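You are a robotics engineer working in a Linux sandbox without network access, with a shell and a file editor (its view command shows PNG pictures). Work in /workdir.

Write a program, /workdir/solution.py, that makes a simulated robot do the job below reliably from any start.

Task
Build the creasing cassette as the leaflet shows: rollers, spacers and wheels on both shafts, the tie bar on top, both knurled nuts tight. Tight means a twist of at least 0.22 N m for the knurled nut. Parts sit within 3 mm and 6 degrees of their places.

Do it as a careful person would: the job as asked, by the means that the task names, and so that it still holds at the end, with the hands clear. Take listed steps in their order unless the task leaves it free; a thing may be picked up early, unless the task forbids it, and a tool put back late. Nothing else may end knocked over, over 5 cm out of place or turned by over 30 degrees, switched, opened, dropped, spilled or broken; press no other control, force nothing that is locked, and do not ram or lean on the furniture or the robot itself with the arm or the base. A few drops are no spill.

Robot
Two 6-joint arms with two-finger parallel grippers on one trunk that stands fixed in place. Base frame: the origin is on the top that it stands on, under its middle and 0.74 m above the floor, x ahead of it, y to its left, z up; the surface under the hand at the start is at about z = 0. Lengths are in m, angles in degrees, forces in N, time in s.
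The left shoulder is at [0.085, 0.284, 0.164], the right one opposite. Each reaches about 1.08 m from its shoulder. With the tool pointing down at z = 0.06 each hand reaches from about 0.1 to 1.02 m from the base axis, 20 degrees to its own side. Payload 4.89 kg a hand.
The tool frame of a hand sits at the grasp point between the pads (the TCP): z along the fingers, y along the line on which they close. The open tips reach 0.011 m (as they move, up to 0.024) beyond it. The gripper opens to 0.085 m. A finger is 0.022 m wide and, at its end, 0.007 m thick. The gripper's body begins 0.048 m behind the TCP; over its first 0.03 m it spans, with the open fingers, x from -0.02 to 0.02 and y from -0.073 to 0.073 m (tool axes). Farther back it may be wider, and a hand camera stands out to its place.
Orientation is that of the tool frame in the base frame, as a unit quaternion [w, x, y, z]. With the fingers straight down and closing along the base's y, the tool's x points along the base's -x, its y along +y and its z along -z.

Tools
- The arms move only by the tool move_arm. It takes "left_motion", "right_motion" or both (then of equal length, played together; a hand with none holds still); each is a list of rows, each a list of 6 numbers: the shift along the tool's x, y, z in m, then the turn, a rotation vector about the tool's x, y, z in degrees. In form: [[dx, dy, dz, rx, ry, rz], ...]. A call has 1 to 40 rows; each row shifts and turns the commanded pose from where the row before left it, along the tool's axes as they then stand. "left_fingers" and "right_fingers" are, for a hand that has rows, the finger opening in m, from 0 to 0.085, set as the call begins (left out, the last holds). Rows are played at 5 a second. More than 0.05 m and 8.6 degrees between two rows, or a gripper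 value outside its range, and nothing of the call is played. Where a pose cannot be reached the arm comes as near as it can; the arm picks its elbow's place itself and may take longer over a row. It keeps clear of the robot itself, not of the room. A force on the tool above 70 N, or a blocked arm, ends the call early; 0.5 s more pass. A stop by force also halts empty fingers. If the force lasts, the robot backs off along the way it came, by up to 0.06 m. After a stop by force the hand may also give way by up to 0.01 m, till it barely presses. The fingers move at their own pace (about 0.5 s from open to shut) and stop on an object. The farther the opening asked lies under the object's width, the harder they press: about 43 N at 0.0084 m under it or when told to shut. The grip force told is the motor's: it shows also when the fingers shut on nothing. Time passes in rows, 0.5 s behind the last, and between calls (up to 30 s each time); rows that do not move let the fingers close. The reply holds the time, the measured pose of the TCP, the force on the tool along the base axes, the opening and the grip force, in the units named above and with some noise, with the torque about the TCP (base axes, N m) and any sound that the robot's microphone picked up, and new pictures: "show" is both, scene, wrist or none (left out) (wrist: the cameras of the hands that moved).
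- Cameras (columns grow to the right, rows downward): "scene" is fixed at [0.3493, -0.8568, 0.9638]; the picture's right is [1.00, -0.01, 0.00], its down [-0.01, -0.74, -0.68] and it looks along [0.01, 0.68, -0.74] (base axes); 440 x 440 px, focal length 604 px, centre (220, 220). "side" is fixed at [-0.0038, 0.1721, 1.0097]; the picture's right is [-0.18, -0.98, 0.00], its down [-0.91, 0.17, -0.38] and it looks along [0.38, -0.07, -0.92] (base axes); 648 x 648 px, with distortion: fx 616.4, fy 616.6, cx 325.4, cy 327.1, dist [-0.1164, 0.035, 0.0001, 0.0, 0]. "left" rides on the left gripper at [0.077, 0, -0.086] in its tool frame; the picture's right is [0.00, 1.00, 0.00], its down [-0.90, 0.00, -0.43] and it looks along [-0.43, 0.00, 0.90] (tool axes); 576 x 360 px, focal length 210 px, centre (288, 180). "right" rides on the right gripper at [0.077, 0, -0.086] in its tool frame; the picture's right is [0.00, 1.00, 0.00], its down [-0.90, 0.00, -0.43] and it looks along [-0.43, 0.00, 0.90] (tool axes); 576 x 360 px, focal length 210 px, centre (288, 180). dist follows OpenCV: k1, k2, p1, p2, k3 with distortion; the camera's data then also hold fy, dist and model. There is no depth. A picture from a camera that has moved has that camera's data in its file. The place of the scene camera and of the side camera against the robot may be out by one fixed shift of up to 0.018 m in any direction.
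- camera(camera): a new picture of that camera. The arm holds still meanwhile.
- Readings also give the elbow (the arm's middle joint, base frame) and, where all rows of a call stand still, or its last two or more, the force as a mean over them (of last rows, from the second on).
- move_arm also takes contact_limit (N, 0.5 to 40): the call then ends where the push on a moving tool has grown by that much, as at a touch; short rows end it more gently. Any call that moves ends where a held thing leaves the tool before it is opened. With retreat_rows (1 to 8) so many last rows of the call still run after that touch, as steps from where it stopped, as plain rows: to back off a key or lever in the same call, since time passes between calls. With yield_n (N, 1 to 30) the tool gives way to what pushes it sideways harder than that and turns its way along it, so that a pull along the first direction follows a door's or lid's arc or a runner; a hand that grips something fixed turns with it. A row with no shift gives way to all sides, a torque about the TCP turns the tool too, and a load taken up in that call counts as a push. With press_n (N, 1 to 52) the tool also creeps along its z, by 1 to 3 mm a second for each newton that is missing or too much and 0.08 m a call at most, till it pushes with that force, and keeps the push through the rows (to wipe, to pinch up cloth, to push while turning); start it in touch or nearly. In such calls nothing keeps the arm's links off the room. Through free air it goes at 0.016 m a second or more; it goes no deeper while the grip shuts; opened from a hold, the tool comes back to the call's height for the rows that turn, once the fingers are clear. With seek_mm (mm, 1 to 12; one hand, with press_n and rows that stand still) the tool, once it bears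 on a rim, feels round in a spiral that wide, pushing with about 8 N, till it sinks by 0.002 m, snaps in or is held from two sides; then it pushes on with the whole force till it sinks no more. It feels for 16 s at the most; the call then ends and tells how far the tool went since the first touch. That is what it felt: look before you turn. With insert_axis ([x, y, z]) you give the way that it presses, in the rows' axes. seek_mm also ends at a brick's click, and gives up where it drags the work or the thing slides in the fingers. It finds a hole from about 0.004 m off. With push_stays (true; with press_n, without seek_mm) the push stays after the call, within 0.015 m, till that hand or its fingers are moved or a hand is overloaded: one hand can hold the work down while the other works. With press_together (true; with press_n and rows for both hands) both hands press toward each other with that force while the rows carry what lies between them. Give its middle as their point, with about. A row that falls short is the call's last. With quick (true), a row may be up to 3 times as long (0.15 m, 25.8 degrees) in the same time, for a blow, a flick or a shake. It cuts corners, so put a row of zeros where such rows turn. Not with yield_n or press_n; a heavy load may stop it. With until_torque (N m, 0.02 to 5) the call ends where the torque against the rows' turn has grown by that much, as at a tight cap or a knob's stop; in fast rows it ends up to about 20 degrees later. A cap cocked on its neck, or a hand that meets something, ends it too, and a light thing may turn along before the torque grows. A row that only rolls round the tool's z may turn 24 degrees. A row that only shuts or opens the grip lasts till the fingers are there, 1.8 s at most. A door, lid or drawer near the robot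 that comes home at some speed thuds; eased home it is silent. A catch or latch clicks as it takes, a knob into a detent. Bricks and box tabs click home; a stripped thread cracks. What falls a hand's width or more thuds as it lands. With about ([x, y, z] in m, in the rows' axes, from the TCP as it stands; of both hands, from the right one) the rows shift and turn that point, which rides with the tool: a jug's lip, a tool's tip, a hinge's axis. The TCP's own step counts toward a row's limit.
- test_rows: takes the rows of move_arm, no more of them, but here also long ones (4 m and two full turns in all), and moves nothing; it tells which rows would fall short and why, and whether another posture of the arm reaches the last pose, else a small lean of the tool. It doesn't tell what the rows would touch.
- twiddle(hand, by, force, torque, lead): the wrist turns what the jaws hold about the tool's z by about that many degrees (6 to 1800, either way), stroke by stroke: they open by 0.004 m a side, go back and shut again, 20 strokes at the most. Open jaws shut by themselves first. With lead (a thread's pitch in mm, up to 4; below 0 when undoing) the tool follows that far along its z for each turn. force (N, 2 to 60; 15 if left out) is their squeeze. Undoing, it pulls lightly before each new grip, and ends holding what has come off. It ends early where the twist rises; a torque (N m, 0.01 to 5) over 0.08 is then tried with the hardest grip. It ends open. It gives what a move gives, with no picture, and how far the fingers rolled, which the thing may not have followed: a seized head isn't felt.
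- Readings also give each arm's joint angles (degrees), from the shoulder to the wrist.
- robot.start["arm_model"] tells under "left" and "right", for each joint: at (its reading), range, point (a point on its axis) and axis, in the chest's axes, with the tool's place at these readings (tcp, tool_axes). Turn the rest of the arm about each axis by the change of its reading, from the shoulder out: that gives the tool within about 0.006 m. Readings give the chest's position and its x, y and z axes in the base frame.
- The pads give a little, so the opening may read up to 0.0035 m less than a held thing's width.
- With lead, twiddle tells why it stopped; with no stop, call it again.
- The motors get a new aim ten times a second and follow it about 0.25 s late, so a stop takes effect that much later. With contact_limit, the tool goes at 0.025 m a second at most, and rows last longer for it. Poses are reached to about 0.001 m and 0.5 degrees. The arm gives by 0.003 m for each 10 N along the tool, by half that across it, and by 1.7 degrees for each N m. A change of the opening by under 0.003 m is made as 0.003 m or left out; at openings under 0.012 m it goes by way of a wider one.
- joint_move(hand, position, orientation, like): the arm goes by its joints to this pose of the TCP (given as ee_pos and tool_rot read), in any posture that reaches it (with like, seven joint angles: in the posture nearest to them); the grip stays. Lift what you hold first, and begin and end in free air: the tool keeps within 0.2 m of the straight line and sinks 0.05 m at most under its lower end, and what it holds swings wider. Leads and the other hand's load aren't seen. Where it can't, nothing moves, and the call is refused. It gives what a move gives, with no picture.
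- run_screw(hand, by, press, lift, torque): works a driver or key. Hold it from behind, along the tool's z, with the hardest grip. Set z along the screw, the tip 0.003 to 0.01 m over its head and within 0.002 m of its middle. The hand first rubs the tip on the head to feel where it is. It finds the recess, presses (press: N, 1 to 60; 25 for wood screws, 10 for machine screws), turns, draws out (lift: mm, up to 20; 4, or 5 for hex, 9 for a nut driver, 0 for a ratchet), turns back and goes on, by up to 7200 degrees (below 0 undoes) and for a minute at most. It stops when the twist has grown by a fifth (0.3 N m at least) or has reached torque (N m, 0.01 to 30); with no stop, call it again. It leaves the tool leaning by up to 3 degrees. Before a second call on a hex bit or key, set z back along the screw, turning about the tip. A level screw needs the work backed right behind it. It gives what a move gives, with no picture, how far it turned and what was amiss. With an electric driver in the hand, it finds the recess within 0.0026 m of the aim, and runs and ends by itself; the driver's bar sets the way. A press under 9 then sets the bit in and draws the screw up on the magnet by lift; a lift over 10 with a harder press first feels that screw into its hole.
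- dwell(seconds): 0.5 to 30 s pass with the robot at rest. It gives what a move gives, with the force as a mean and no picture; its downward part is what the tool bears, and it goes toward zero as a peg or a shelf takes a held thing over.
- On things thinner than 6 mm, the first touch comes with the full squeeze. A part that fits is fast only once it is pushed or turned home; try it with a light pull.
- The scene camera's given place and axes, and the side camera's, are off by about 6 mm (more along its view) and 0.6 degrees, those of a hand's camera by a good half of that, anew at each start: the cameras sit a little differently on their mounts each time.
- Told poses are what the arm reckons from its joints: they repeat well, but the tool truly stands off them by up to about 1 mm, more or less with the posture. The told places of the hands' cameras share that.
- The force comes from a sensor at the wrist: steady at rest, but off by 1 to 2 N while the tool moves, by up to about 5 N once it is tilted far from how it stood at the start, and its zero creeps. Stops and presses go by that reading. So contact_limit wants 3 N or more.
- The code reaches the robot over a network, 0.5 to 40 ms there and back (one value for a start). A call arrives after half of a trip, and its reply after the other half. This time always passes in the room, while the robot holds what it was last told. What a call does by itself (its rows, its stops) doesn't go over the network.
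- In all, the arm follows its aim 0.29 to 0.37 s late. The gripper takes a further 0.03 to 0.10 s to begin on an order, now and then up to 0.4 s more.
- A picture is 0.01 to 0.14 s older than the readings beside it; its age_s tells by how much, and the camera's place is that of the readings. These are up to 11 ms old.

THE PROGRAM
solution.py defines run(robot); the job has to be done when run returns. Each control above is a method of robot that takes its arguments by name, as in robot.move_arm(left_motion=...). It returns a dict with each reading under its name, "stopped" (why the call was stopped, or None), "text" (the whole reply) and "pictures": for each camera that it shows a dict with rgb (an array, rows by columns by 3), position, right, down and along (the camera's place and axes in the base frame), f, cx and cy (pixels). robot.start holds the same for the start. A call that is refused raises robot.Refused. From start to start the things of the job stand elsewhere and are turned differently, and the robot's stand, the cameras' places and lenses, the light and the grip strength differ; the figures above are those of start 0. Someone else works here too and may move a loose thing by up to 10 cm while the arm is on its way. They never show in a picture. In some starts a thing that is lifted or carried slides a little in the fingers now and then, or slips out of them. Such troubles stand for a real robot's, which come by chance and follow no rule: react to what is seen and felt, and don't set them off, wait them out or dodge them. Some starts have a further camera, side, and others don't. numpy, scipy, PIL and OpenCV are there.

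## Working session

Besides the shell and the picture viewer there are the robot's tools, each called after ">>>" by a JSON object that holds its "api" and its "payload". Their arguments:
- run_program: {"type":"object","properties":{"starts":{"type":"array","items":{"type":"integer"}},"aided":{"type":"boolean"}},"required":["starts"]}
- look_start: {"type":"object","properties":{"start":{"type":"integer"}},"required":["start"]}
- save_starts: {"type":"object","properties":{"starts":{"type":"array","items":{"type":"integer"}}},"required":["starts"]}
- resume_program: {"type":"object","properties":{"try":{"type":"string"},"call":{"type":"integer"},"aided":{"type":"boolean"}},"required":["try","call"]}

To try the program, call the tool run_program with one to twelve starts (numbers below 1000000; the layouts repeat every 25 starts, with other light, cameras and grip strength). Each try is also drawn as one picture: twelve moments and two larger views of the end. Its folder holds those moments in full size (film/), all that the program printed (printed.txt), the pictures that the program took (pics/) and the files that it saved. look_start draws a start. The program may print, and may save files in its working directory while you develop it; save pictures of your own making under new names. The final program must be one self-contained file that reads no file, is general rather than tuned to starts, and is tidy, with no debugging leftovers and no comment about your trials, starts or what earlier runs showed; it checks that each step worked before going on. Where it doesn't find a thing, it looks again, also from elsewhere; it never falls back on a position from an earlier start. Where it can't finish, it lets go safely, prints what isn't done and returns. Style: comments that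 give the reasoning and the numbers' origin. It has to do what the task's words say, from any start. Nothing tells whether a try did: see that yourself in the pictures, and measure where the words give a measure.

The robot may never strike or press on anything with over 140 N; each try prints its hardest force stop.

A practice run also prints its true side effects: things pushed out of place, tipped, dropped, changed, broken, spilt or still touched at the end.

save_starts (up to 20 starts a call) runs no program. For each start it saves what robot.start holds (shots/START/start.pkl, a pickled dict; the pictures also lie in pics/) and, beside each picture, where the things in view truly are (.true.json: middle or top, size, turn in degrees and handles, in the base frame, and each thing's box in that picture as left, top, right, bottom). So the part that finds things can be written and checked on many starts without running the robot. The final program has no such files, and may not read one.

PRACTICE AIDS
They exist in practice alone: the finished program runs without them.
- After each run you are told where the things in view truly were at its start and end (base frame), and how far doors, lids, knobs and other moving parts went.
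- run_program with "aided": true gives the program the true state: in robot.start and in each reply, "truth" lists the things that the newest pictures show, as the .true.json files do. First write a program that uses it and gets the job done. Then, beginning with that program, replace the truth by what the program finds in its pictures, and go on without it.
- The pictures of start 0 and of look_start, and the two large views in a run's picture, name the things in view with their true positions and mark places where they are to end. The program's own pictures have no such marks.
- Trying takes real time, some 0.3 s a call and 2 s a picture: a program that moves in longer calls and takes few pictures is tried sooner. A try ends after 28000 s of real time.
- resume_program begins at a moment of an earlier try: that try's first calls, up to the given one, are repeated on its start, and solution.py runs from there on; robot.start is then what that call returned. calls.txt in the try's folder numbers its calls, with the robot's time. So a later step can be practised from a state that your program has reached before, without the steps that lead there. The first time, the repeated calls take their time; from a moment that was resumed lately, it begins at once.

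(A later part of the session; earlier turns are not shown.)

```bash
cd /workdir; cat w/src/a_head.py w/src/b_vision.py
```

```text
"""Build the creasing cassette.

Each hand surveys the bench with its own camera and calibrates that camera from
the same pictures. The parts are then taken one by one in the leaflet's order,
looked at again just before the grip and in the fingers, and felt onto their
shaft. The tie bar follows, and both nuts are run down and tightened.

Lengths are in m, angles in degrees, forces in N. A tool orientation is given as
yaw (0: the jaws close along the base's y, the camera is on the robot's side)
and tilt (the hand leans away from its camera, about the closing axis).
"""
from collections import Counter
from copy import copy
from dataclasses import dataclass
from itertools import product

import cv2
import numpy as np
from scipy import ndimage
from scipy.optimize import least_squares
from scipy.spatial.transform import Rotation

# ---------------------------------------------------------------- the kit


@dataclass(frozen=True)
class Kind:
    """A sort of part. Its own frame lies in the middle of its underside."""
    name: str
    colour: str
    width: float        # what the jaws close on
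    height: float
    circles: tuple      # (x, radius) of the round edges on its top face
    box: tuple = ()     # length and width of an oblong top face
    foot: float = 0.003  # how far the fingertips stay above its underside


# Sizes as measured with the hand cameras and the jaws. Edges are rounded, so
# the circles that a camera sees are a little smaller than the widths.
BORE = (0, 0.0084)
SPACING = 0.056  # between the two shafts
ROLLER = Kind("rubber pull roller", "grey", 0.053, 0.018, ((0, 0.0169), BORE))
RIBBED = Kind("ribbed creasing wheel", "red", 0.056, 0.016, ((0, 0.0233), BORE))
GROOVED = Kind("grooved creasing wheel", "grey", 0.053, 0.016, ((0, 0.0263), BORE))
LONG = Kind("long spacer", "blue", 0.030, 0.026, ((0, 0.0148), BORE), foot=0.008)
SHORT = Kind("short spacer", "yellow", 0.030, 0.014, ((0, 0.0148), BORE))
NUT = Kind("knurled nut", "grey", 0.0285, 0.015, ((0, 0.0137), (0, 0.0042)), foot=0.0045)
BAR = Kind("tie bar", "yellow", 0.030, 0.010,
           ((-SPACING / 2, 0.0047), (SPACING / 2, 0.0047)), (0.0995, 0.0295), foot=0.002)
PLATE = Kind("base plate", "green", 0.080, 0.016,
             ((-SPACING / 2, 0.015), (SPACING / 2, 0.015)), (0.1485, 0.0785))
ROUND_KINDS = (ROLLER, RIBBED, GROOVED, LONG, SHORT, NUT)

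# Steps 2 to 7 of the leaflet, as (left shaft, right shaft) seen from the
# labelled front of the plate, which faces the robot as the leaflet does.
LAYERS = ((ROLLER, ROLLER), (LONG, LONG), (RIBBED, GROOVED),
          (SHORT, SHORT), (GROOVED, RIBBED), (ROLLER, ROLLER))
OFFSETS = {"left": SPACING / 2, "middle": 0.0, "right": -SPACING / 2}  # along the plate

# Heights over the bench, found by touch: the collars that carry the stacks,
# the shafts' shoulders that carry the tie bar, and the tips of the M8 studs.
COLLAR_Z, SHOULDER_Z, TIP_Z = 0.016, 0.1245, 0.1495
NUT_Z = SHOULDER_Z + BAR.height
PITCH = 0.0015  # from how far a nut sinks with each turn

# Every part in its turn, as (kind, side, height of its underside).
ORDER = (*((kind, side, COLLAR_Z + sum(under.height for under, _ in LAYERS[:n]))
           for n, layer in enumerate(LAYERS) for kind, side in zip(layer, ("left", "right"))),
         (BAR, "middle", SHOULDER_Z), (NUT, "left", NUT_Z), (NUT, "right", NUT_Z))
KIT = Counter(kind for kind, _, _ in ORDER)

# Twists in N m. A nut runs down with under 0.05, the task asks for 0.22, and the
# wrist reads to about 0.02. The pads slip on the knurl at 0.3 with a grip of 20 N
# and at 0.6 with one of 43 N, so they can't overtighten an M8 thread.
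SEATED, TIGHT = 0.15, 0.25

# ---------------------------------------------------------------- seeing

# The part of the base frame that is mapped, in cells of CELL.
BENCH_X, BENCH_Y, CELL = (-0.10, 0.76), (-0.54, 0.72), 0.002
GRID = np.stack(np.meshgrid(np.arange(*BENCH_X, CELL), np.arange(*BENCH_Y, CELL), [0.0],
                            indexing="ij"), -1)[:, :, 0]

# Hues as (log red/green, log blue/yellow) relative to the bench top in the same
# picture, which takes out the light, the shadows and the camera's colour cast.
# Black, steel and white all count as grey.
HUES = {"bench": (0, 0), "grey": (-0.13, 0.33), "blue": (-0.65, 1.0), "red": (0.7, -0.2),
        "yellow": (0.04, -0.36), "green": (-0.38, 0.33)}
# The share of a part's outline that lies on edges of the picture. A part in plain
# view gives 0.8 to 1, a half hidden one less, printed labels up to 0.75.
FOUND, CLEAR = 0.55, 0.75
UNKNOWN_Z = 0.08  # the height of the tallest jar
UP = np.array([0.0, 0.0, 1.0])


def cells_of(points):
    """The rows and the columns of the map under these points."""
    cells = np.rint((points[:, :2] - GRID[0, 0, :2]) / CELL).astype(int)
    return tuple(np.clip(cells, 0, np.array(GRID.shape[:2]) - 1).T)


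def turn_z(degrees):
    return Rotation.from_euler("z", degrees, degrees=True).as_matrix()


def circle(x, radius, z):
    """Points and tangents of a level circle, about 2 mm apart."""
    a = np.linspace(0, 2 * np.pi, int(radius * 2500) + 10, endpoint=False)
    return (np.column_stack([x + radius * np.cos(a), radius * np.sin(a), z + 0 * a]),
            np.column_stack([-np.sin(a), np.cos(a), 0 * a]))


def outline(kind):
    """Points and tangents of the edges on a part's top face, in its own frame."""
    pieces = [circle(x, radius, kind.height) for x, radius in kind.circles]
    if kind.box:
        corners = np.array([(1, 1), (-1, 1), (-1, -1), (1, -1), (1, 1)]) * kind.box / 2
        for a, b in zip(corners, corners[1:]):
            length = np.linalg.norm(b - a)
            s = np.linspace(0.08, 0.92, int(length / 0.004))[:, None]
            pieces.append((np.hstack([a + s * (b - a), kind.height + 0 * s]),
                           np.tile([*(b - a) / length, 0], (len(s), 1))))
    return tuple(np.vstack(column) for column in zip(*pieces))


def body(kind):
    """Points well inside a part, in its own frame."""
    rim = outline(kind)[0] * (0.85, 0.7, 0) if kind.box else circle(0, 0.4 * kind.width, 0)[0]
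    return np.vstack([rim + share * kind.height * UP for share in (0.25, 0.75)])


@dataclass
class Place:
    """Where a part is: the origin and the axes of its frame."""
    origin: np.ndarray
    axes: np.ndarray

    def moved(self, step):
        """Shifted and turned (rotation vector, radians) in its own axes."""
        return Place(self.origin + self.axes @ step[:3],
                     self.axes @ Rotation.from_rotvec(step[3:]).as_matrix())

    def carry(self, points):
        return self.origin + np.asarray(points) @ self.axes.T

    @property
    def yaw(self):
        return np.degrees(np.arctan2(-self.axes[0, 1], self.axes[1, 1]))


def lying_at(xy, yaw=0.0, z=0.0):
    return Place(np.array([xy[0], xy[1], z]), turn_z(yaw))


def contour(kind, place, view):
    """The edges that a part shows in a view, however it lies: those of its nearer
    face and, if it is round and seen askance, its flanks and half its farther rim."""
    eye = (view.camera.origin - place.origin) @ place.axes
    near = kind.height * (eye[2] > kind.height / 2)
    points, tangents = outline(kind)
    pieces = [(points * (1, 1, 0) + near * UP, tangents)]
    if not kind.box and np.hypot(*eye[:2]) > abs(eye[2]):
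        rim, along = circle(0, kind.width / 2, kind.height - near)
        front = rim[:, :2] @ eye[:2] > 0
        flank = np.cross(UP, eye) * kind.width / 2 / np.hypot(*eye[:2])
        heights = np.arange(0.002, kind.height - 0.001, 0.002)[:, None] * UP
        pieces += [(rim[front], along[front])]
        pieces += [(heights + side * flank, UP + 0 * heights) for side in (-1, 1)]
    return tuple(np.vstack(column) for column in zip(*pieces))


def fit(place, free, sights):
    """Lay a part's edges on those of the pictures by changing the free ones of its
    six coordinates. The sights are (view, points, tangents). Gives the place and,
    for each sight, the share of the points that fit."""
    basis = np.eye(6)[list(free)]
    for reach in (2.5, 2.0, 1.5):
        pixels, normal, weight = map(np.concatenate, zip(*(
            view.edges_near(place.carry(points), tangents @ place.axes.T, reach)
            for view, points, tangents in sights)))

        def misses(trial):
            uv = np.vstack([view.project(trial.carry(points)) for view, points, _ in sights])
            return np.sum((uv - pixels) * normal, axis=1)

        for _ in range(3):
            miss = misses(place)
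            slopes = np.column_stack([(misses(place.moved(1e-5 * e)) - miss) / 1e-5
                                      for e in basis])
            weighted = slopes.T * weight / (1 + (4 * miss / reach) ** 2)
            step = np.linalg.solve(weighted @ slopes + np.eye(len(basis)), -weighted @ miss)
            place = place.moved(step @ basis)
    ends = np.cumsum([len(points) for _, points, _ in sights])[:-1]
    # From near by, rounded edges and blur count for more than the pixels do.
    return place, [float(np.mean(w * (np.abs(miss) < max(0.7, 0.0008 / view.pixel_size(place)))))
                   for (view, *_), w, miss in zip(sights, np.split(weight, ends),
                                                  np.split(misses(place), ends))]


class View:
    """One picture of a hand camera, with its geometry and its colours sorted."""

    def __init__(self, picture, mount):
        self.picture = picture
        # The slight blur takes the grain out and keeps the edges.
        self.image = cv2.GaussianBlur(picture["rgb"].astype(np.float32), (0, 0), 0.7)
        self.centre = np.array([picture["cx"], picture["cy"]]) - 0.5
        self.mount(mount)
        logs = np.log(self.image + 6)
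        hue = np.dstack([logs[..., 0] - logs[..., 1], logs[..., 2] - logs[..., :2].mean(2)])
        # In front of the leaflet most of what is in sight is bare bench. The
        # near-black fingers are left out by their brightness.
        uv = self.project(GRID[50:300:3, 60:-60:3].reshape(-1, 3))
        uv = uv[self.inside(uv)]
        light = self.sample(uv).mean(1)
        uv = uv[light > 0.5 * np.percentile(light, 75)]
        self.hue = hue - np.median(self.sample(uv, hue), axis=0)
        self.labels = np.argmin([np.square(self.hue - h).sum(2) for h in HUES.values()], axis=0)
        dark = self.image.mean(2) < 0.3 * np.median(self.sample(uv).mean(1))
        self.labels[dark & (self.labels == 0)] = list(HUES).index("grey")

    def mount(self, error):
        """Place the camera: where it is told to be, moved by its mount's error."""
        axes = np.column_stack([self.picture[key] for key in ("right", "down", "along")])
        self.camera = Place(np.array(self.picture["position"]), axes).moved(error)

    def project(self, points):
        local = (points - self.camera.origin) @ self.camera.axes
        return self.centre + self.picture["f"] * local[..., :2] / np.maximum(local[..., 2:], 1e-3)

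    def on_level(self, pixel, z):
        ray = self.camera.axes @ [*(pixel - self.centre) / self.picture["f"], 1]
        return self.camera.origin + ray * (z - self.camera.origin[2]) / ray[2]

    def pixel_size(self, place):
        return np.linalg.norm(place.origin - self.camera.origin) / self.picture["f"]

    def inside(self, uv):
        return np.all((uv > 1) & (uv < np.array(self.image.shape[1::-1]) - 2), axis=-1)

    def above_fingers(self, uv):
        """The open fingers reach up to 0.16 focal lengths under the picture's middle."""
        return self.inside(uv) & (uv[..., 1] < self.centre[1] + 0.15 * self.picture["f"])

    def sample(self, uv, image=None):
        """Values of the picture (or of a map of its size) at pixels, 0 outside."""
        image = self.image if image is None else image
        maps = uv.astype(np.float32).reshape(-1, uv.shape[-2], 2)
        values = cv2.remap(image, maps[..., 0], maps[..., 1], cv2.INTER_LINEAR)
        return values.reshape(uv.shape[:-1] + image.shape[2:])

    def mask(self, colour):
        return (self.labels == list(HUES).index(colour)).astype(np.float32)

    def from_above(self, colour, z):
        """Where this colour lies, as a map of the bench on the level z."""
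        return self.sample(self.project(GRID + z * UP), self.mask(colour))

    def normals(self, points, tangents):
        uv = self.project(points)
        along = self.project(points + 1e-4 * tangents) - uv
        along /= np.linalg.norm(along, axis=-1, keepdims=True) + 1e-12
        return uv, along[..., ::-1] * (1, -1)

    def edges_near(self, points, tangents, reach):
        """For each point of an outline the edge across it within reach pixels:
        its pixel, its normal, and a weight that is 1 for a clear edge."""
        uv, normal = self.normals(points, tangents)
        steps = np.arange(-reach - 1, reach + 1.01, 0.5)
        profile = self.sample(uv[:, None] + steps[:, None] * normal[:, None])
        slope = np.linalg.norm(profile[:, 2:] - profile[:, :-2], axis=2)
        before, at, after = slope[:, :-2], slope[:, 1:-1], slope[:, 2:]
        steps = steps[2:-2]
        peaks = at * (at >= before) * (at >= after) * np.exp(-0.5 * (steps / reach) ** 2)
        best = np.arange(len(uv)), peaks.argmax(1)
        bend = np.minimum(before[best] - 2 * at[best] + after[best], -1e-6)
        offset = steps[best[1]] + 0.25 * np.clip((before[best] - after[best]) / bend, -1, 1)
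        # Grain alone gives slopes of up to about 2 grey levels a pixel.
        weight = np.clip((peaks[best] - 1.5) / 5, 0, 1) * self.inside(uv)
        return uv + offset[:, None] * normal, normal, weight

    def contrast(self, points, tangents, shifts, step=0.7):
        """For each shift of an outline how much contrast lies across it, from 0 to 1.
        It is taken between the pixels one step to either side."""
        _, normal = self.normals(points, tangents)
        uv = self.project(points + shifts[:, None])
        across = self.sample(uv + step * normal) - self.sample(uv - step * normal)
        across = np.linalg.norm(across, axis=2) * self.inside(uv)
        return np.mean(across / (across + 20), axis=1)

    def best_shift(self, kind, place, shifts):
        """The place, shifted by that one of the shifts (in its own axes) which
        lays the part's outline on the most contrast."""
        points, tangents = outline(kind)
        best = np.argmax(self.contrast(place.carry(points), tangents @ place.axes.T,
                                       shifts @ place.axes.T))
        return place.moved(np.r_[shifts[best], 0, 0, 0])

    def fit(self, kind, place, free):
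        """The place of a part's top face, and the share of its outline that fits."""
        place, (share,) = fit(place, free, [(self, *outline(kind))])
        return place, share

    def locate(self, kind, place, span):
        """Find a part up to span away from where it is expected, in its own plane."""
        line = np.linspace(-span, span, 2 * int(span / self.pixel_size(place)) + 3)
        shifts = np.stack(np.meshgrid(line, line, [0.0]), -1).reshape(-1, 3)
        free = (0, 1, 5) if kind.box else (0, 1)
        return self.fit(kind, self.best_shift(kind, place, shifts), free)

    def ring(self, kind, place, radius, image=None):
        """The median of the picture (or of a map of its size) on a circle of a top face."""
        uv = self.project(place.carry(circle(0, radius, kind.height)[0]))
        return np.median(self.sample(uv, image), axis=0)

    def shows_twin(self, kind, place):
        """Rollers and grooved wheels are alike in size and hue, but a roller's tyre is
        black. Gives whether the part at this place is the other one of the two."""
        tyre, hub = (self.ring(kind, place, radius).mean() for radius in (0.0215, 0.0125))
        return kind is (GROOVED if tyre < 0.72 * hub else ROLLER)

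    def has_colours(self, kind, place):
        """Whether the top face of a round part at this place is coloured as it should be."""
        hue = self.ring(kind, place, (kind.circles[0][1] + kind.circles[1][1]) / 2, self.hue)
        # Glare bleaches brass toward the hue of the bench, which is thus no rival.
        nearest = min(list(HUES)[1:], key=lambda name: np.linalg.norm(hue - HUES[name]))
        return nearest == kind.colour and not self.shows_twin(kind, place)

    def bare(self, points):
        """Which of these points have the bare bench behind them in the picture."""
        return self.sample(self.project(points), self.mask("bench")) > 0.5

    def stands_alone(self, kind, place):
        """Whether there is mostly bare bench round this place, as there is round
        a loose part but not round a print on the leaflet or a collar of the plate."""
        radius = np.hypot(*kind.box) / 2 if kind.box else kind.width / 2
        around = place.carry(circle(0, radius + 0.009, kind.height / 2)[0])
        return self.bare(around).sum() > 0.5 * self.inside(self.project(around)).sum()

    def round_guesses(self, kind):
        """Spots where a disc of the part's size and colour stands out."""
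        radius = kind.width / 2
        half = int((radius + 0.012) / CELL)
        r = np.hypot(*np.mgrid[-half:half + 1, -half:half + 1]) * CELL
        face = (r > kind.circles[1][1] + 0.001) & (r < radius - 0.001)
        around = (r > radius + 0.004) & (r < radius + 0.012)
        match = cv2.filter2D(self.from_above(kind.colour, kind.height), -1,
                             face / face.sum() - around / around.sum())
        peaks = (match > 0.3) & (match == cv2.dilate(match, np.ones((15, 15), np.uint8)))
        spots, count = ndimage.label(peaks)
        return [lying_at(GRID[spots == n][0]) for n in range(1, count + 1)]

    def oblong_guesses(self, kind):
        """Patches of the part's colour with about its length and width."""
        mask = (self.from_above(kind.colour, kind.height) > 0.5).astype(np.uint8)
        if kind is PLATE:  # close the gaps where the shafts cross it
            mask = cv2.morphologyEx(mask, cv2.MORPH_CLOSE, np.ones((15, 15), np.uint8))
            mask = cv2.morphologyEx(mask, cv2.MORPH_OPEN, np.ones((17, 17), np.uint8))
        guesses = []
        for contour in cv2.findContours(mask, cv2.RETR_EXTERNAL, cv2.CHAIN_APPROX_NONE)[0]:
            (column, row), size, angle = cv2.minAreaRect(contour)
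            if np.all(np.abs(np.sort(size)[::-1] * CELL - kind.box) < 0.025):
                yaw = 90 - angle if size[0] > size[1] else -angle
                guesses.append(lying_at(GRID[0, 0, :2] + CELL * np.array([row, column]), yaw))
        return guesses

    def detect(self):
        """All loose parts that lie flat on the bench, as (kind, place, share that fits)."""
        found = []
        for kind in (*ROUND_KINDS, BAR):
            for guess in self.oblong_guesses(kind) if kind.box else self.round_guesses(kind):
                place, share = self.locate(kind, guess, 0.010)
                if (share > FOUND and self.stands_alone(kind, place)
                        and (kind.box or self.has_colours(kind, place))):
                    found.append((kind, place, share))
        kept = []
        for item in sorted(found, key=lambda item: -item[2]):
            if all(np.linalg.norm(item[1].origin - other[1].origin) > 0.02 for other in kept):
                kept.append(item)
        return kept
```

```bash
cd /workdir; cat w/src/c_bench.py w/src/d_arm.py
```

```text
def calibrate(views):
    """The error of a camera's mount, from parts that it saw from several poses.

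    The mount and the parts' places are fitted together, so that all sightings of
    one part meet at its known height. Only the mount's stated scatter is assumed.
    """
    scatter = np.repeat([0.0035, np.radians(0.35)], 3)
    mount = np.zeros(6)
    for _ in range(2):  # the second round finds the edges with the right scale
        marks, sightings = [], []
        for view in views:
            view.mount(mount)
            for kind, place, share in view.detect():
                if share < 0.7:
                    continue
                top = place.carry(kind.height * UP)
                same = [n for n, (other, spot) in enumerate(marks)
                        if other is kind and np.linalg.norm(spot - top) < 0.025]
                if not same:
                    marks.append((kind, top))
                sightings.append((view, same[0] if same else len(marks) - 1, view.project(top)))

        def misses(x):
            for view in views:
                view.mount(x[:6])
            tops = [top + (*shift, 0) for (_, top), shift in zip(marks, x[6:].reshape(-1, 2))]
            pixels = [view.project(np.array(tops[n])) - pixel for view, n, pixel in sightings]
            return np.concatenate([np.ravel(pixels) / 0.4, x[:6] / scatter])

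        mount = least_squares(misses, np.r_[mount, np.zeros(2 * len(marks))],
                              loss="soft_l1", x_scale=0.001).x[:6]
    for view in views:
        view.mount(mount)
    return mount


def find_plate(views):
    """The plate's rough place, with its x toward the robot's left, or None."""
    fits = [(view, *view.locate(PLATE, guess, 0.010))
            for view in views for guess in view.oblong_guesses(PLATE)]
    # Size and colour say most here: from afar the shafts hide much of the outline.
    fits = [(share, place) for view, place, share in fits
            if share > 0.25 and view.stands_alone(PLATE, place)]
    if not fits:
        return None
    place = max(fits, key=lambda item: item[0])[1]
    return lying_at(place.origin, place.yaw % 180)


def patches_of_colour(kind, views, spots):
    """Of these spots in space those that show the part's colour in several views and
    hardly ever the bench or the plate, grouped into patches."""
    votes, against = np.zeros((2, len(spots)))
    for view in views:
        uv = view.project(spots)
        seen = view.above_fingers(uv)
        column, row = uv[seen].T.astype(int)
        # The window is wider than a bore, through which the ground shows.
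        own, ground = (cv2.blur(mask, (17, 17))[row, column] for mask in
                       (view.mask(kind.colour), view.mask("bench") + view.mask("green")))
        votes[seen] += own > 0.3
        against[seen] += ground > 0.75
    spots = spots[(votes >= 2) & (votes > 3 * against)]
    if not len(spots):
        return []
    cells = tuple(np.rint((spots - spots.min(0)) / (2 * CELL)).astype(int).T)
    filled = np.zeros([index.max() + 1 for index in cells], bool)
    filled[cells] = True
    labels, count = ndimage.label(filled)
    patches = [spots[labels[cells] == n] for n in range(1, count + 1)]
    return [patch for patch in patches if len(patch) > 10]


def poses_in(kind, patch, views):
    """Fit a part in any pose into a patch of spots, as (share that fits, place)."""
    middle = patch.mean(0)
    extent = middle + circle(0, max([kind.width, *kind.box]) / 2, kind.width / 4)[0]
    views = [view for view in views if view.above_fingers(view.project(extent)).all()]
    views = sorted(views, key=lambda view: np.linalg.norm(view.camera.origin - middle))[:4]
    if len(views) < 2:
        return []
    if kind.box:  # the patch is as oblong as the part
        x, y = np.linalg.eigh(np.cov(patch[:, :2].T))[1][:, 1]
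        turns = product(np.degrees(np.arctan2(y, x)) + (-5, 0, 5), range(-24, 25, 12), (-25, 0, 25))
    else:
        turns = [(0, 0, 0), *product(range(0, 360, 30), (18, 36, 60), [0]),
                 *product(range(0, 180, 20), [90], [0])]
    starts = []
    for turn in turns:
        axes = Rotation.from_euler("ZYX", turn, degrees=True).as_matrix()
        place = Place(middle - kind.height / 2 * axes[:, 2], axes)
        score = 0
        for view in views:
            points, tangents = contour(kind, place, view)
            score = score + view.contrast(place.carry(points[::2]), tangents[::2] @ axes.T,
                                          patch - middle, step=1.3)
        starts += [(score[n], Place(place.origin + patch[n] - middle, axes))
                   for n in np.argsort(-score)[:2]]
    poses = []
    sights = np.array([view.camera.origin - middle for view in views])
    sights /= np.linalg.norm(sights, axis=1, keepdims=True)
    for _, place in sorted(starts, key=lambda start: -start[0])[:12]:
        for _ in range(2):  # the contour changes with the pose
            place, shares = fit(place, range(6 if kind.box else 5),
                                [(view, *contour(kind, place, view)) for view in views])
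        facing = sights @ place.axes[:, 2]
        best = np.argmax(np.abs(facing) * shares)
        if facing[best] < 0:  # both faces are alike, so call the visible one the top
            place = place.moved(np.array([0, 0, kind.height, 0, np.pi, 0]))
        if not views[best].shows_twin(kind, place):
            poses.append((np.mean(sorted(shares)[-3:]), place))
    return poses


@dataclass(eq=False)
class Part:
    """A part whose place is known."""
    kind: Kind
    place: Place
    evidence: float = 1.0  # grows with each good fit; labels and glints stay near zero

    @property
    def sure(self):
        return self.evidence > 0.3

    @property
    def centre(self):
        return self.place.carry(self.kind.height / 2 * UP)

    @property
    def astray(self):
        """Whether it lies in any other way than flat on the bench."""
        return (self.centre[2] > self.kind.height / 2 + 0.003
                or abs(self.place.axes[2, 2]) < np.cos(np.radians(8)))

    @property
    def top(self):
        """The plate's height is that of its collars, which stand 0.002 proud of it."""
        return self.centre[2] + self.kind.height / 2 - 0.002 * (self.kind is PLATE)

    def distances(self):
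        """How far each cell of the map is from the part's outline."""
        local = (GRID - self.centre) @ turn_z(self.place.yaw)
        if self.kind.box:
            beyond = np.abs(local[..., :2]) - np.array(self.kind.box) / 2
            return np.linalg.norm(np.maximum(beyond, 0), axis=2)
        return np.hypot(local[..., 0], local[..., 1]) - self.kind.width / 2


class Bench:
    """What the pictures have shown so far: bare bench, loose parts and the cassette."""

    def __init__(self):
        self.bare = np.zeros(GRID.shape[:2], bool)
        self.parts = []
        self.built = []  # the plate, then all that has been put on it

    def has_all(self, kind):
        """Whether every part of this kind is accounted for."""
        return sum(part.kind is kind and part.sure for part in self.parts + self.built) >= KIT[kind]

    def in_place(self, kind, side, z):
        """A part as it is to sit in the cassette."""
        return Part(kind, self.built[0].place.moved(np.array([OFFSETS[side], 0, z, 0, 0, 0])))

    def at_last(self, kind):
        """The bench with the cassette built up to the last part of this kind."""
        last = max(n for n, (other, _, _) in enumerate(ORDER) if other is kind)
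        bench = copy(self)
        bench.built = [self.built[0], *(self.in_place(*entry) for entry in ORDER[:last])]
        return bench

    def forget(self, part):
        self.parts = [other for other in self.parts if other is not part]

    def lift_off(self, part):
        """The part is in the fingers, which leaves its spot bare."""
        self.forget(part)
        self.bare |= part.distances() < 0.005

    def update(self, view):
        """Take in a picture. Gives the loose parts that it shows."""
        # The opening drops thin lines where two colours mix to that of the bench.
        self.bare |= ndimage.binary_opening(view.bare(GRID), np.ones((3, 3)))
        seen = []
        for part in self.parts:  # known parts go by their shape, which glare doesn't spoil
            place, share = view.locate(part.kind, part.place, 0.004)
            face = circle(0, 0.4 * part.kind.width, part.kind.height)[0]
            if share > CLEAR:
                part.place, part.evidence = place, part.evidence + share - FOUND
                seen.append(part)
            elif view.bare(part.place.carry(face)).mean() > 0.6:
                self.forget(part)
        for kind, place, share in view.detect():
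            near = [part for part in self.parts
                    if np.linalg.norm((part.place.origin - place.origin)[:2]) < 0.02]
            if any(part in seen or (part.sure and share < CLEAR) for part in near):
                continue
            self.parts = [part for part in self.parts if part not in near]
            evidence = sum(part.evidence for part in near if part.kind is kind)
            self.parts.append(Part(kind, place, evidence + share - FOUND))
            if share > CLEAR:
                seen.append(self.parts[-1])
        return seen

    def add_stray(self, kind, views):
        """Look in these views for a part that isn't on the map. It may have fallen, and
        lie on its side or on something else. Gives whether one was found."""
        tops, height = self.tops(), self.heights()
        known = (tops > 0) | (height < UNKNOWN_Z)
        reach = int(max([kind.width, *kind.box]) / CELL)
        ceiling = ndimage.maximum_filter(height * known, reach) + kind.width / 2 + 0.004
        spots = np.vstack([(GRID + z * UP)[::2, ::2][(known & (tops + 0.003 < z)
                                                      & (z < ceiling))[::2, ::2]]
                           for z in np.arange(0.005, TIP_Z + 0.02, 2 * CELL)])
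        poses = [pose for patch in patches_of_colour(kind, views, spots)
                 for pose in poses_in(kind, patch, views)]
        for share, place in sorted(poses, key=lambda pose: -pose[0]):
            part = Part(kind, place)
            inside = place.carry(body(kind))
            cells = cells_of(inside)
            if share > FOUND and np.mean(known[cells] & (tops[cells] < inside[:, 2])) > 0.9:
                if not part.astray:
                    part.place = lying_at(part.centre, place.yaw)
                self.parts.append(part)
                return True
        return False

    def tops(self, without=None):
        """How high the known parts stand on each cell."""
        return np.max([(part.distances() < CELL / 2) * part.top for part in self.parts + self.built
                       if part.sure and part is not without], axis=0)

    def heights(self, without=None):
        """A cautious height map of the bench, if need be without one part."""
        # Whatever isn't known is taken to be as high as a jar, and to rise away
        # from the robot as steeply as the leaflet leans: 0.265 over 0.19.
        rows = np.arange(len(self.bare))[:, None]
        behind = (rows - np.maximum.accumulate(rows * self.bare, axis=0)) * CELL
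        height = np.where(self.bare, 0, np.maximum(1.4 * behind, UNKNOWN_Z))
        for part in (*self.parts, self.built[0]):  # the strips that a part hid from the camera
            if part.sure or part is without:
                hidden = ~self.bare & (part.distances() < part.kind.height + 0.012)
                height[hidden] = part.kind.height
        if without:
            height[without.distances() < 0.012] = 0
        tops = self.tops(without)
        height = np.where(tops > 0, tops, height)
        for x, _ in PLATE.circles:  # the shafts, with 0.01 to spare
            height[np.linalg.norm(GRID - self.built[0].place.carry([x, 0, 0]), axis=2) < 0.018] = TIP_Z
        return height

    def room(self, without=None):
        """A function that tells how far sideways a set of points is from everything."""
        height = self.heights(without)
        levels = np.r_[np.arange(0.0005, 0.05, 0.002), np.arange(0.05, 0.3, 0.01)]
        gaps = CELL * np.array([cv2.distanceTransform((height < level).astype(np.uint8),
                                                      cv2.DIST_L2, 5) for level in levels])

        def clearance(points):
            level = np.maximum(np.searchsorted(levels, points[:, 2] - 0.001) - 1, 0)
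            return gaps[(level, *cells_of(points))].min()
        return clearance


# ---------------------------------------------------------------- moving

# The links, from arm_model: the wrist's centre lies back along the tool from the
# TCP, one link ahead of the forearm's end and one link to the side of it.
WRIST, WRIST_AHEAD, WRIST_ASIDE, FOREARM, UPPER_ARM = 0.242, 0.1, 0.134, 0.392, 0.425
# The wrist's centre has to stay this far from the arm's own foot, else the arm
# folds into itself.
WRIST_RANGE = (0.25, 0.82)
CRUISE_Z = 0.22  # a held part clears the studs, and the hand's body the leaflet
# Walls stand at the bench's far and left edges (x = 0.75, y = 0.69). The joints'
# housings are 0.07 thick, so their centres stay within these limits.
JOINT_LIMITS = (0.66, 0.595)
CRUISE_DISTANCE = 0.33  # with the raised wrist any nearer, the elbow swings far back
STILL = [[0.0] * 6]


class Setback(Exception):
    """A step went wrong in a way that a new attempt may mend."""


class Unfinished(Exception):
    """The job can't be carried on."""


def tool_at(point, yaw, tilt=0.0):
    lean = Rotation.from_euler("y", tilt, degrees=True).as_matrix()
    return Place(np.array(point, float), turn_z(yaw) @ np.diag([-1.0, 1.0, -1.0]) @ lean)


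def raised(place, height):
    return Place(place.origin + height * UP, place.axes)


def wrapped(degrees):
    return (degrees + 180) % 360 - 180


def tip_reach(gap):
    """How far the fingertips reach beyond the TCP: they swing out as they close."""
    return float(np.interp(gap, (0, 0.03, 0.053, 0.07, 0.085),
                           (0.0237, 0.0235, 0.020, 0.016, 0.011)))


def hand_points(gap):
    """Points that fill the hand with some room to spare, in the tool's frame."""
    tip, pad = tip_reach(gap), gap / 2
    fingers = ((0.011, pad, tip), (0.011, pad + 0.007, tip), (0.011, pad + 0.013, tip - 0.014),
               (0.015, pad + 0.025, tip - 0.034))
    # Boxes round the rest, as (range of x, half width, range of z), measured in
    # pictures of one hand by the other.
    boxes = (((-0.022, 0.022), 0.073, (-0.042, -0.085)),  # the fingers' links
             ((-0.042, 0.042), 0.042, (-0.095, -0.15)),   # the motor
             ((-0.06, -0.02), 0.024, (-0.077, -0.12)),    # the block on its back
             ((0.055, 0.10), 0.035, (-0.068, -0.115)),    # the camera
             ((-0.08, 0.08), 0.08, (-0.19, -WRIST)))      # the wrist
    points = [(i * x, j * y, z) for x, y, z in fingers for i in (-1, 0, 1) for j in (-1, 1)]
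    for xs, y, zs in boxes:
        points += product(np.linspace(*xs, 5), np.linspace(-y, y, 7), zs)
    return np.array(points)


def rows_through(places, split=True):
    """The rows of move_arm from the first place through the others."""
    rows = []
    for a, b in zip(places, places[1:]):
        shift = a.axes.T @ (b.origin - a.origin)
        turn = Rotation.from_matrix(a.axes.T @ b.axes).as_rotvec(degrees=True)
        count = int(max(np.linalg.norm(shift) / 0.048, np.linalg.norm(turn) / 8.4)) * split + 1
        for n in range(count):
            back = Rotation.from_rotvec(-turn * n / count, degrees=True)
            rows.append([*back.apply(shift / count).tolist(), *(turn / count).tolist()])
    return rows


class Arm:
    """One arm with its gripper and its camera."""

    def __init__(self, robot, hand):
        self.robot, self.hand, self.reply = robot, hand, robot.start
        self.inward = 1 if hand == "right" else -1  # the sense of turning toward the middle
        self.shoulder = (np.array(robot.start["chest position"])
                         + robot.start["arm_model"][hand]["point"][0]
                         @ np.array(robot.start["chest axes"]))
        self.foot = self.shoulder[:2]
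        self.mount = np.zeros(6)
        self.plate = None  # the plate's place as this arm's own camera sees it

    @property
    def tool(self):
        w, *xyz = self.reply[f"{self.hand}_tool_rot"]
        return Place(np.array(self.reply[f"{self.hand}_ee_pos"]),
                     Rotation.from_quat([*xyz, w]).as_matrix())

    @property
    def gap(self):
        return self.reply[f"{self.hand}_finger_gap"]

    def view(self):
        return View(self.robot.camera(camera=self.hand)["pictures"][self.hand], self.mount)

    def stance(self, tool):
        """A tool's place as bearing and distance of the wrist from the foot,
        height of the TCP, yaw against that bearing, and tilt."""
        x, y = tool.carry([0, 0, -WRIST])[:2] - self.foot
        bearing = np.degrees(np.arctan2(y, x))
        tilt = np.degrees(np.arctan2(tool.axes[2, 0], -tool.axes[2, 2]))
        return np.array([bearing, np.hypot(x, y), tool.origin[2], wrapped(tool.yaw - bearing), tilt])

    def tool_for(self, bearing, distance, z, twist, tilt):
        """The inverse of stance."""
        wrist = self.foot + turn_z(bearing)[:2, 0] * distance
        axes = tool_at((0, 0, 0), bearing + twist, tilt).axes
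        return Place(np.array([*wrist + WRIST * axes[:2, 2], z]), axes)

    def suits(self, tool):
        """Whether the arm can hold the tool there with its joints clear of the walls."""
        bearing, distance, _, twist, _ = self.stance(tool)
        if not WRIST_RANGE[0] < distance < WRIST_RANGE[1] or abs(twist) > 150:
            return False
        plane = turn_z(bearing - self.inward * np.degrees(np.arcsin(WRIST_ASIDE / distance)))
        wrist, link = tool.carry([0, 0, -WRIST]), np.cross(tool.axes[:, 2], plane[:, 1])
        x, _, z = (wrist - WRIST_AHEAD * link / np.linalg.norm(link) - self.shoulder) @ plane
        span = np.hypot(x, z)
        cosine = (UPPER_ARM ** 2 + span ** 2 - FOREARM ** 2) / (2 * UPPER_ARM * span)
        elbow = UPPER_ARM * np.cos(np.arctan2(z, x) + np.arccos(min(cosine, 1)))
        joints = np.array([wrist[:2], *(self.foot + np.outer((x, elbow), plane[:2, 0]))])
        return bool(np.all(joints < JOINT_LIMITS))

    def aloft(self, tool):
        """The stance in which the hand cruises over this place."""
        return np.maximum(self.stance(tool), (-np.inf, CRUISE_DISTANCE, CRUISE_Z, -np.inf, -np.inf))

    def way_up(self, tool):
        """Straight up until clear of the neighbours, then on to cruising height."""
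        lift = np.clip(CRUISE_Z - tool.origin[2], 0, 0.04)
        return [raised(tool, lift), self.tool_for(*self.aloft(tool))]

    def route(self, start, goal):
        """Up, round the foot at cruising height, and down. Going round keeps the
        wrist away from the foot and the last joint within its range."""
        a, b = self.aloft(start), self.aloft(goal)
        return [*self.way_up(start),
                *(self.tool_for(*a + n / 6 * (b - a)) for n in range(1, 7)), goal]

    def can_visit(self, goal, *further):
        """Whether the arm can travel to the goal, and from there through further places."""
        if not all(map(self.suits, (self.tool_for(*self.aloft(goal)), goal, *further))):
            return False
        rows = rows_through([self.tool, *self.route(self.tool, goal), *further], split=False)
        try:
            reply = self.robot.test_rows(**{f"{self.hand}_motion": rows})
        except self.robot.Refused:
            return False
        return reply["text"].startswith("every row is in reach")

    def play(self, rows, fingers=None, **options):
        """Play rows; gives why the call was stopped, if it was."""
        if fingers is not None:
            options[f"{self.hand}_fingers"] = float(fingers)
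        for n in range(0, len(rows), 40):
            self.reply = self.robot.move_arm(**{f"{self.hand}_motion": rows[n:n + 40]}, **options)
            if self.reply["stopped"]:
                return self.reply["stopped"]
        return None

    def move(self, *places, fingers=None, **options):
        """Go straight through these places, and make sure of the last."""
        for _ in range(3):
            stopped = self.play(rows_through([self.tool, *places]) + STILL, fingers, **options)
            if stopped:
                raise Setback(stopped)
            places = places[-1:]
            if np.linalg.norm(self.tool.origin - places[0].origin) < 0.0015:
                return
        if np.linalg.norm(self.tool.origin - places[0].origin) > 0.003:
            raise Setback(f"the {self.hand} arm fell short")

    def travel(self, goal, fingers=None):
        self.move(*self.route(self.tool, goal), fingers=fingers)

    def rise(self):
        self.move(*self.way_up(self.tool))

    def set_fingers(self, gap):
        self.play(STILL * 3, gap)

    def twiddle(self, **arguments):
        self.reply = self.robot.twiddle(hand=self.hand, **{k: float(v) for k, v in arguments.items()})

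    def park(self):
        """Wait high up over the arm's own side, out of the other arm's way."""
        goal = tool_at((*self.foot + (0.36, -0.06 * self.inward), 0.42), 0)
        if np.linalg.norm(self.tool.origin - goal.origin) > 0.01:
            self.travel(goal)
```

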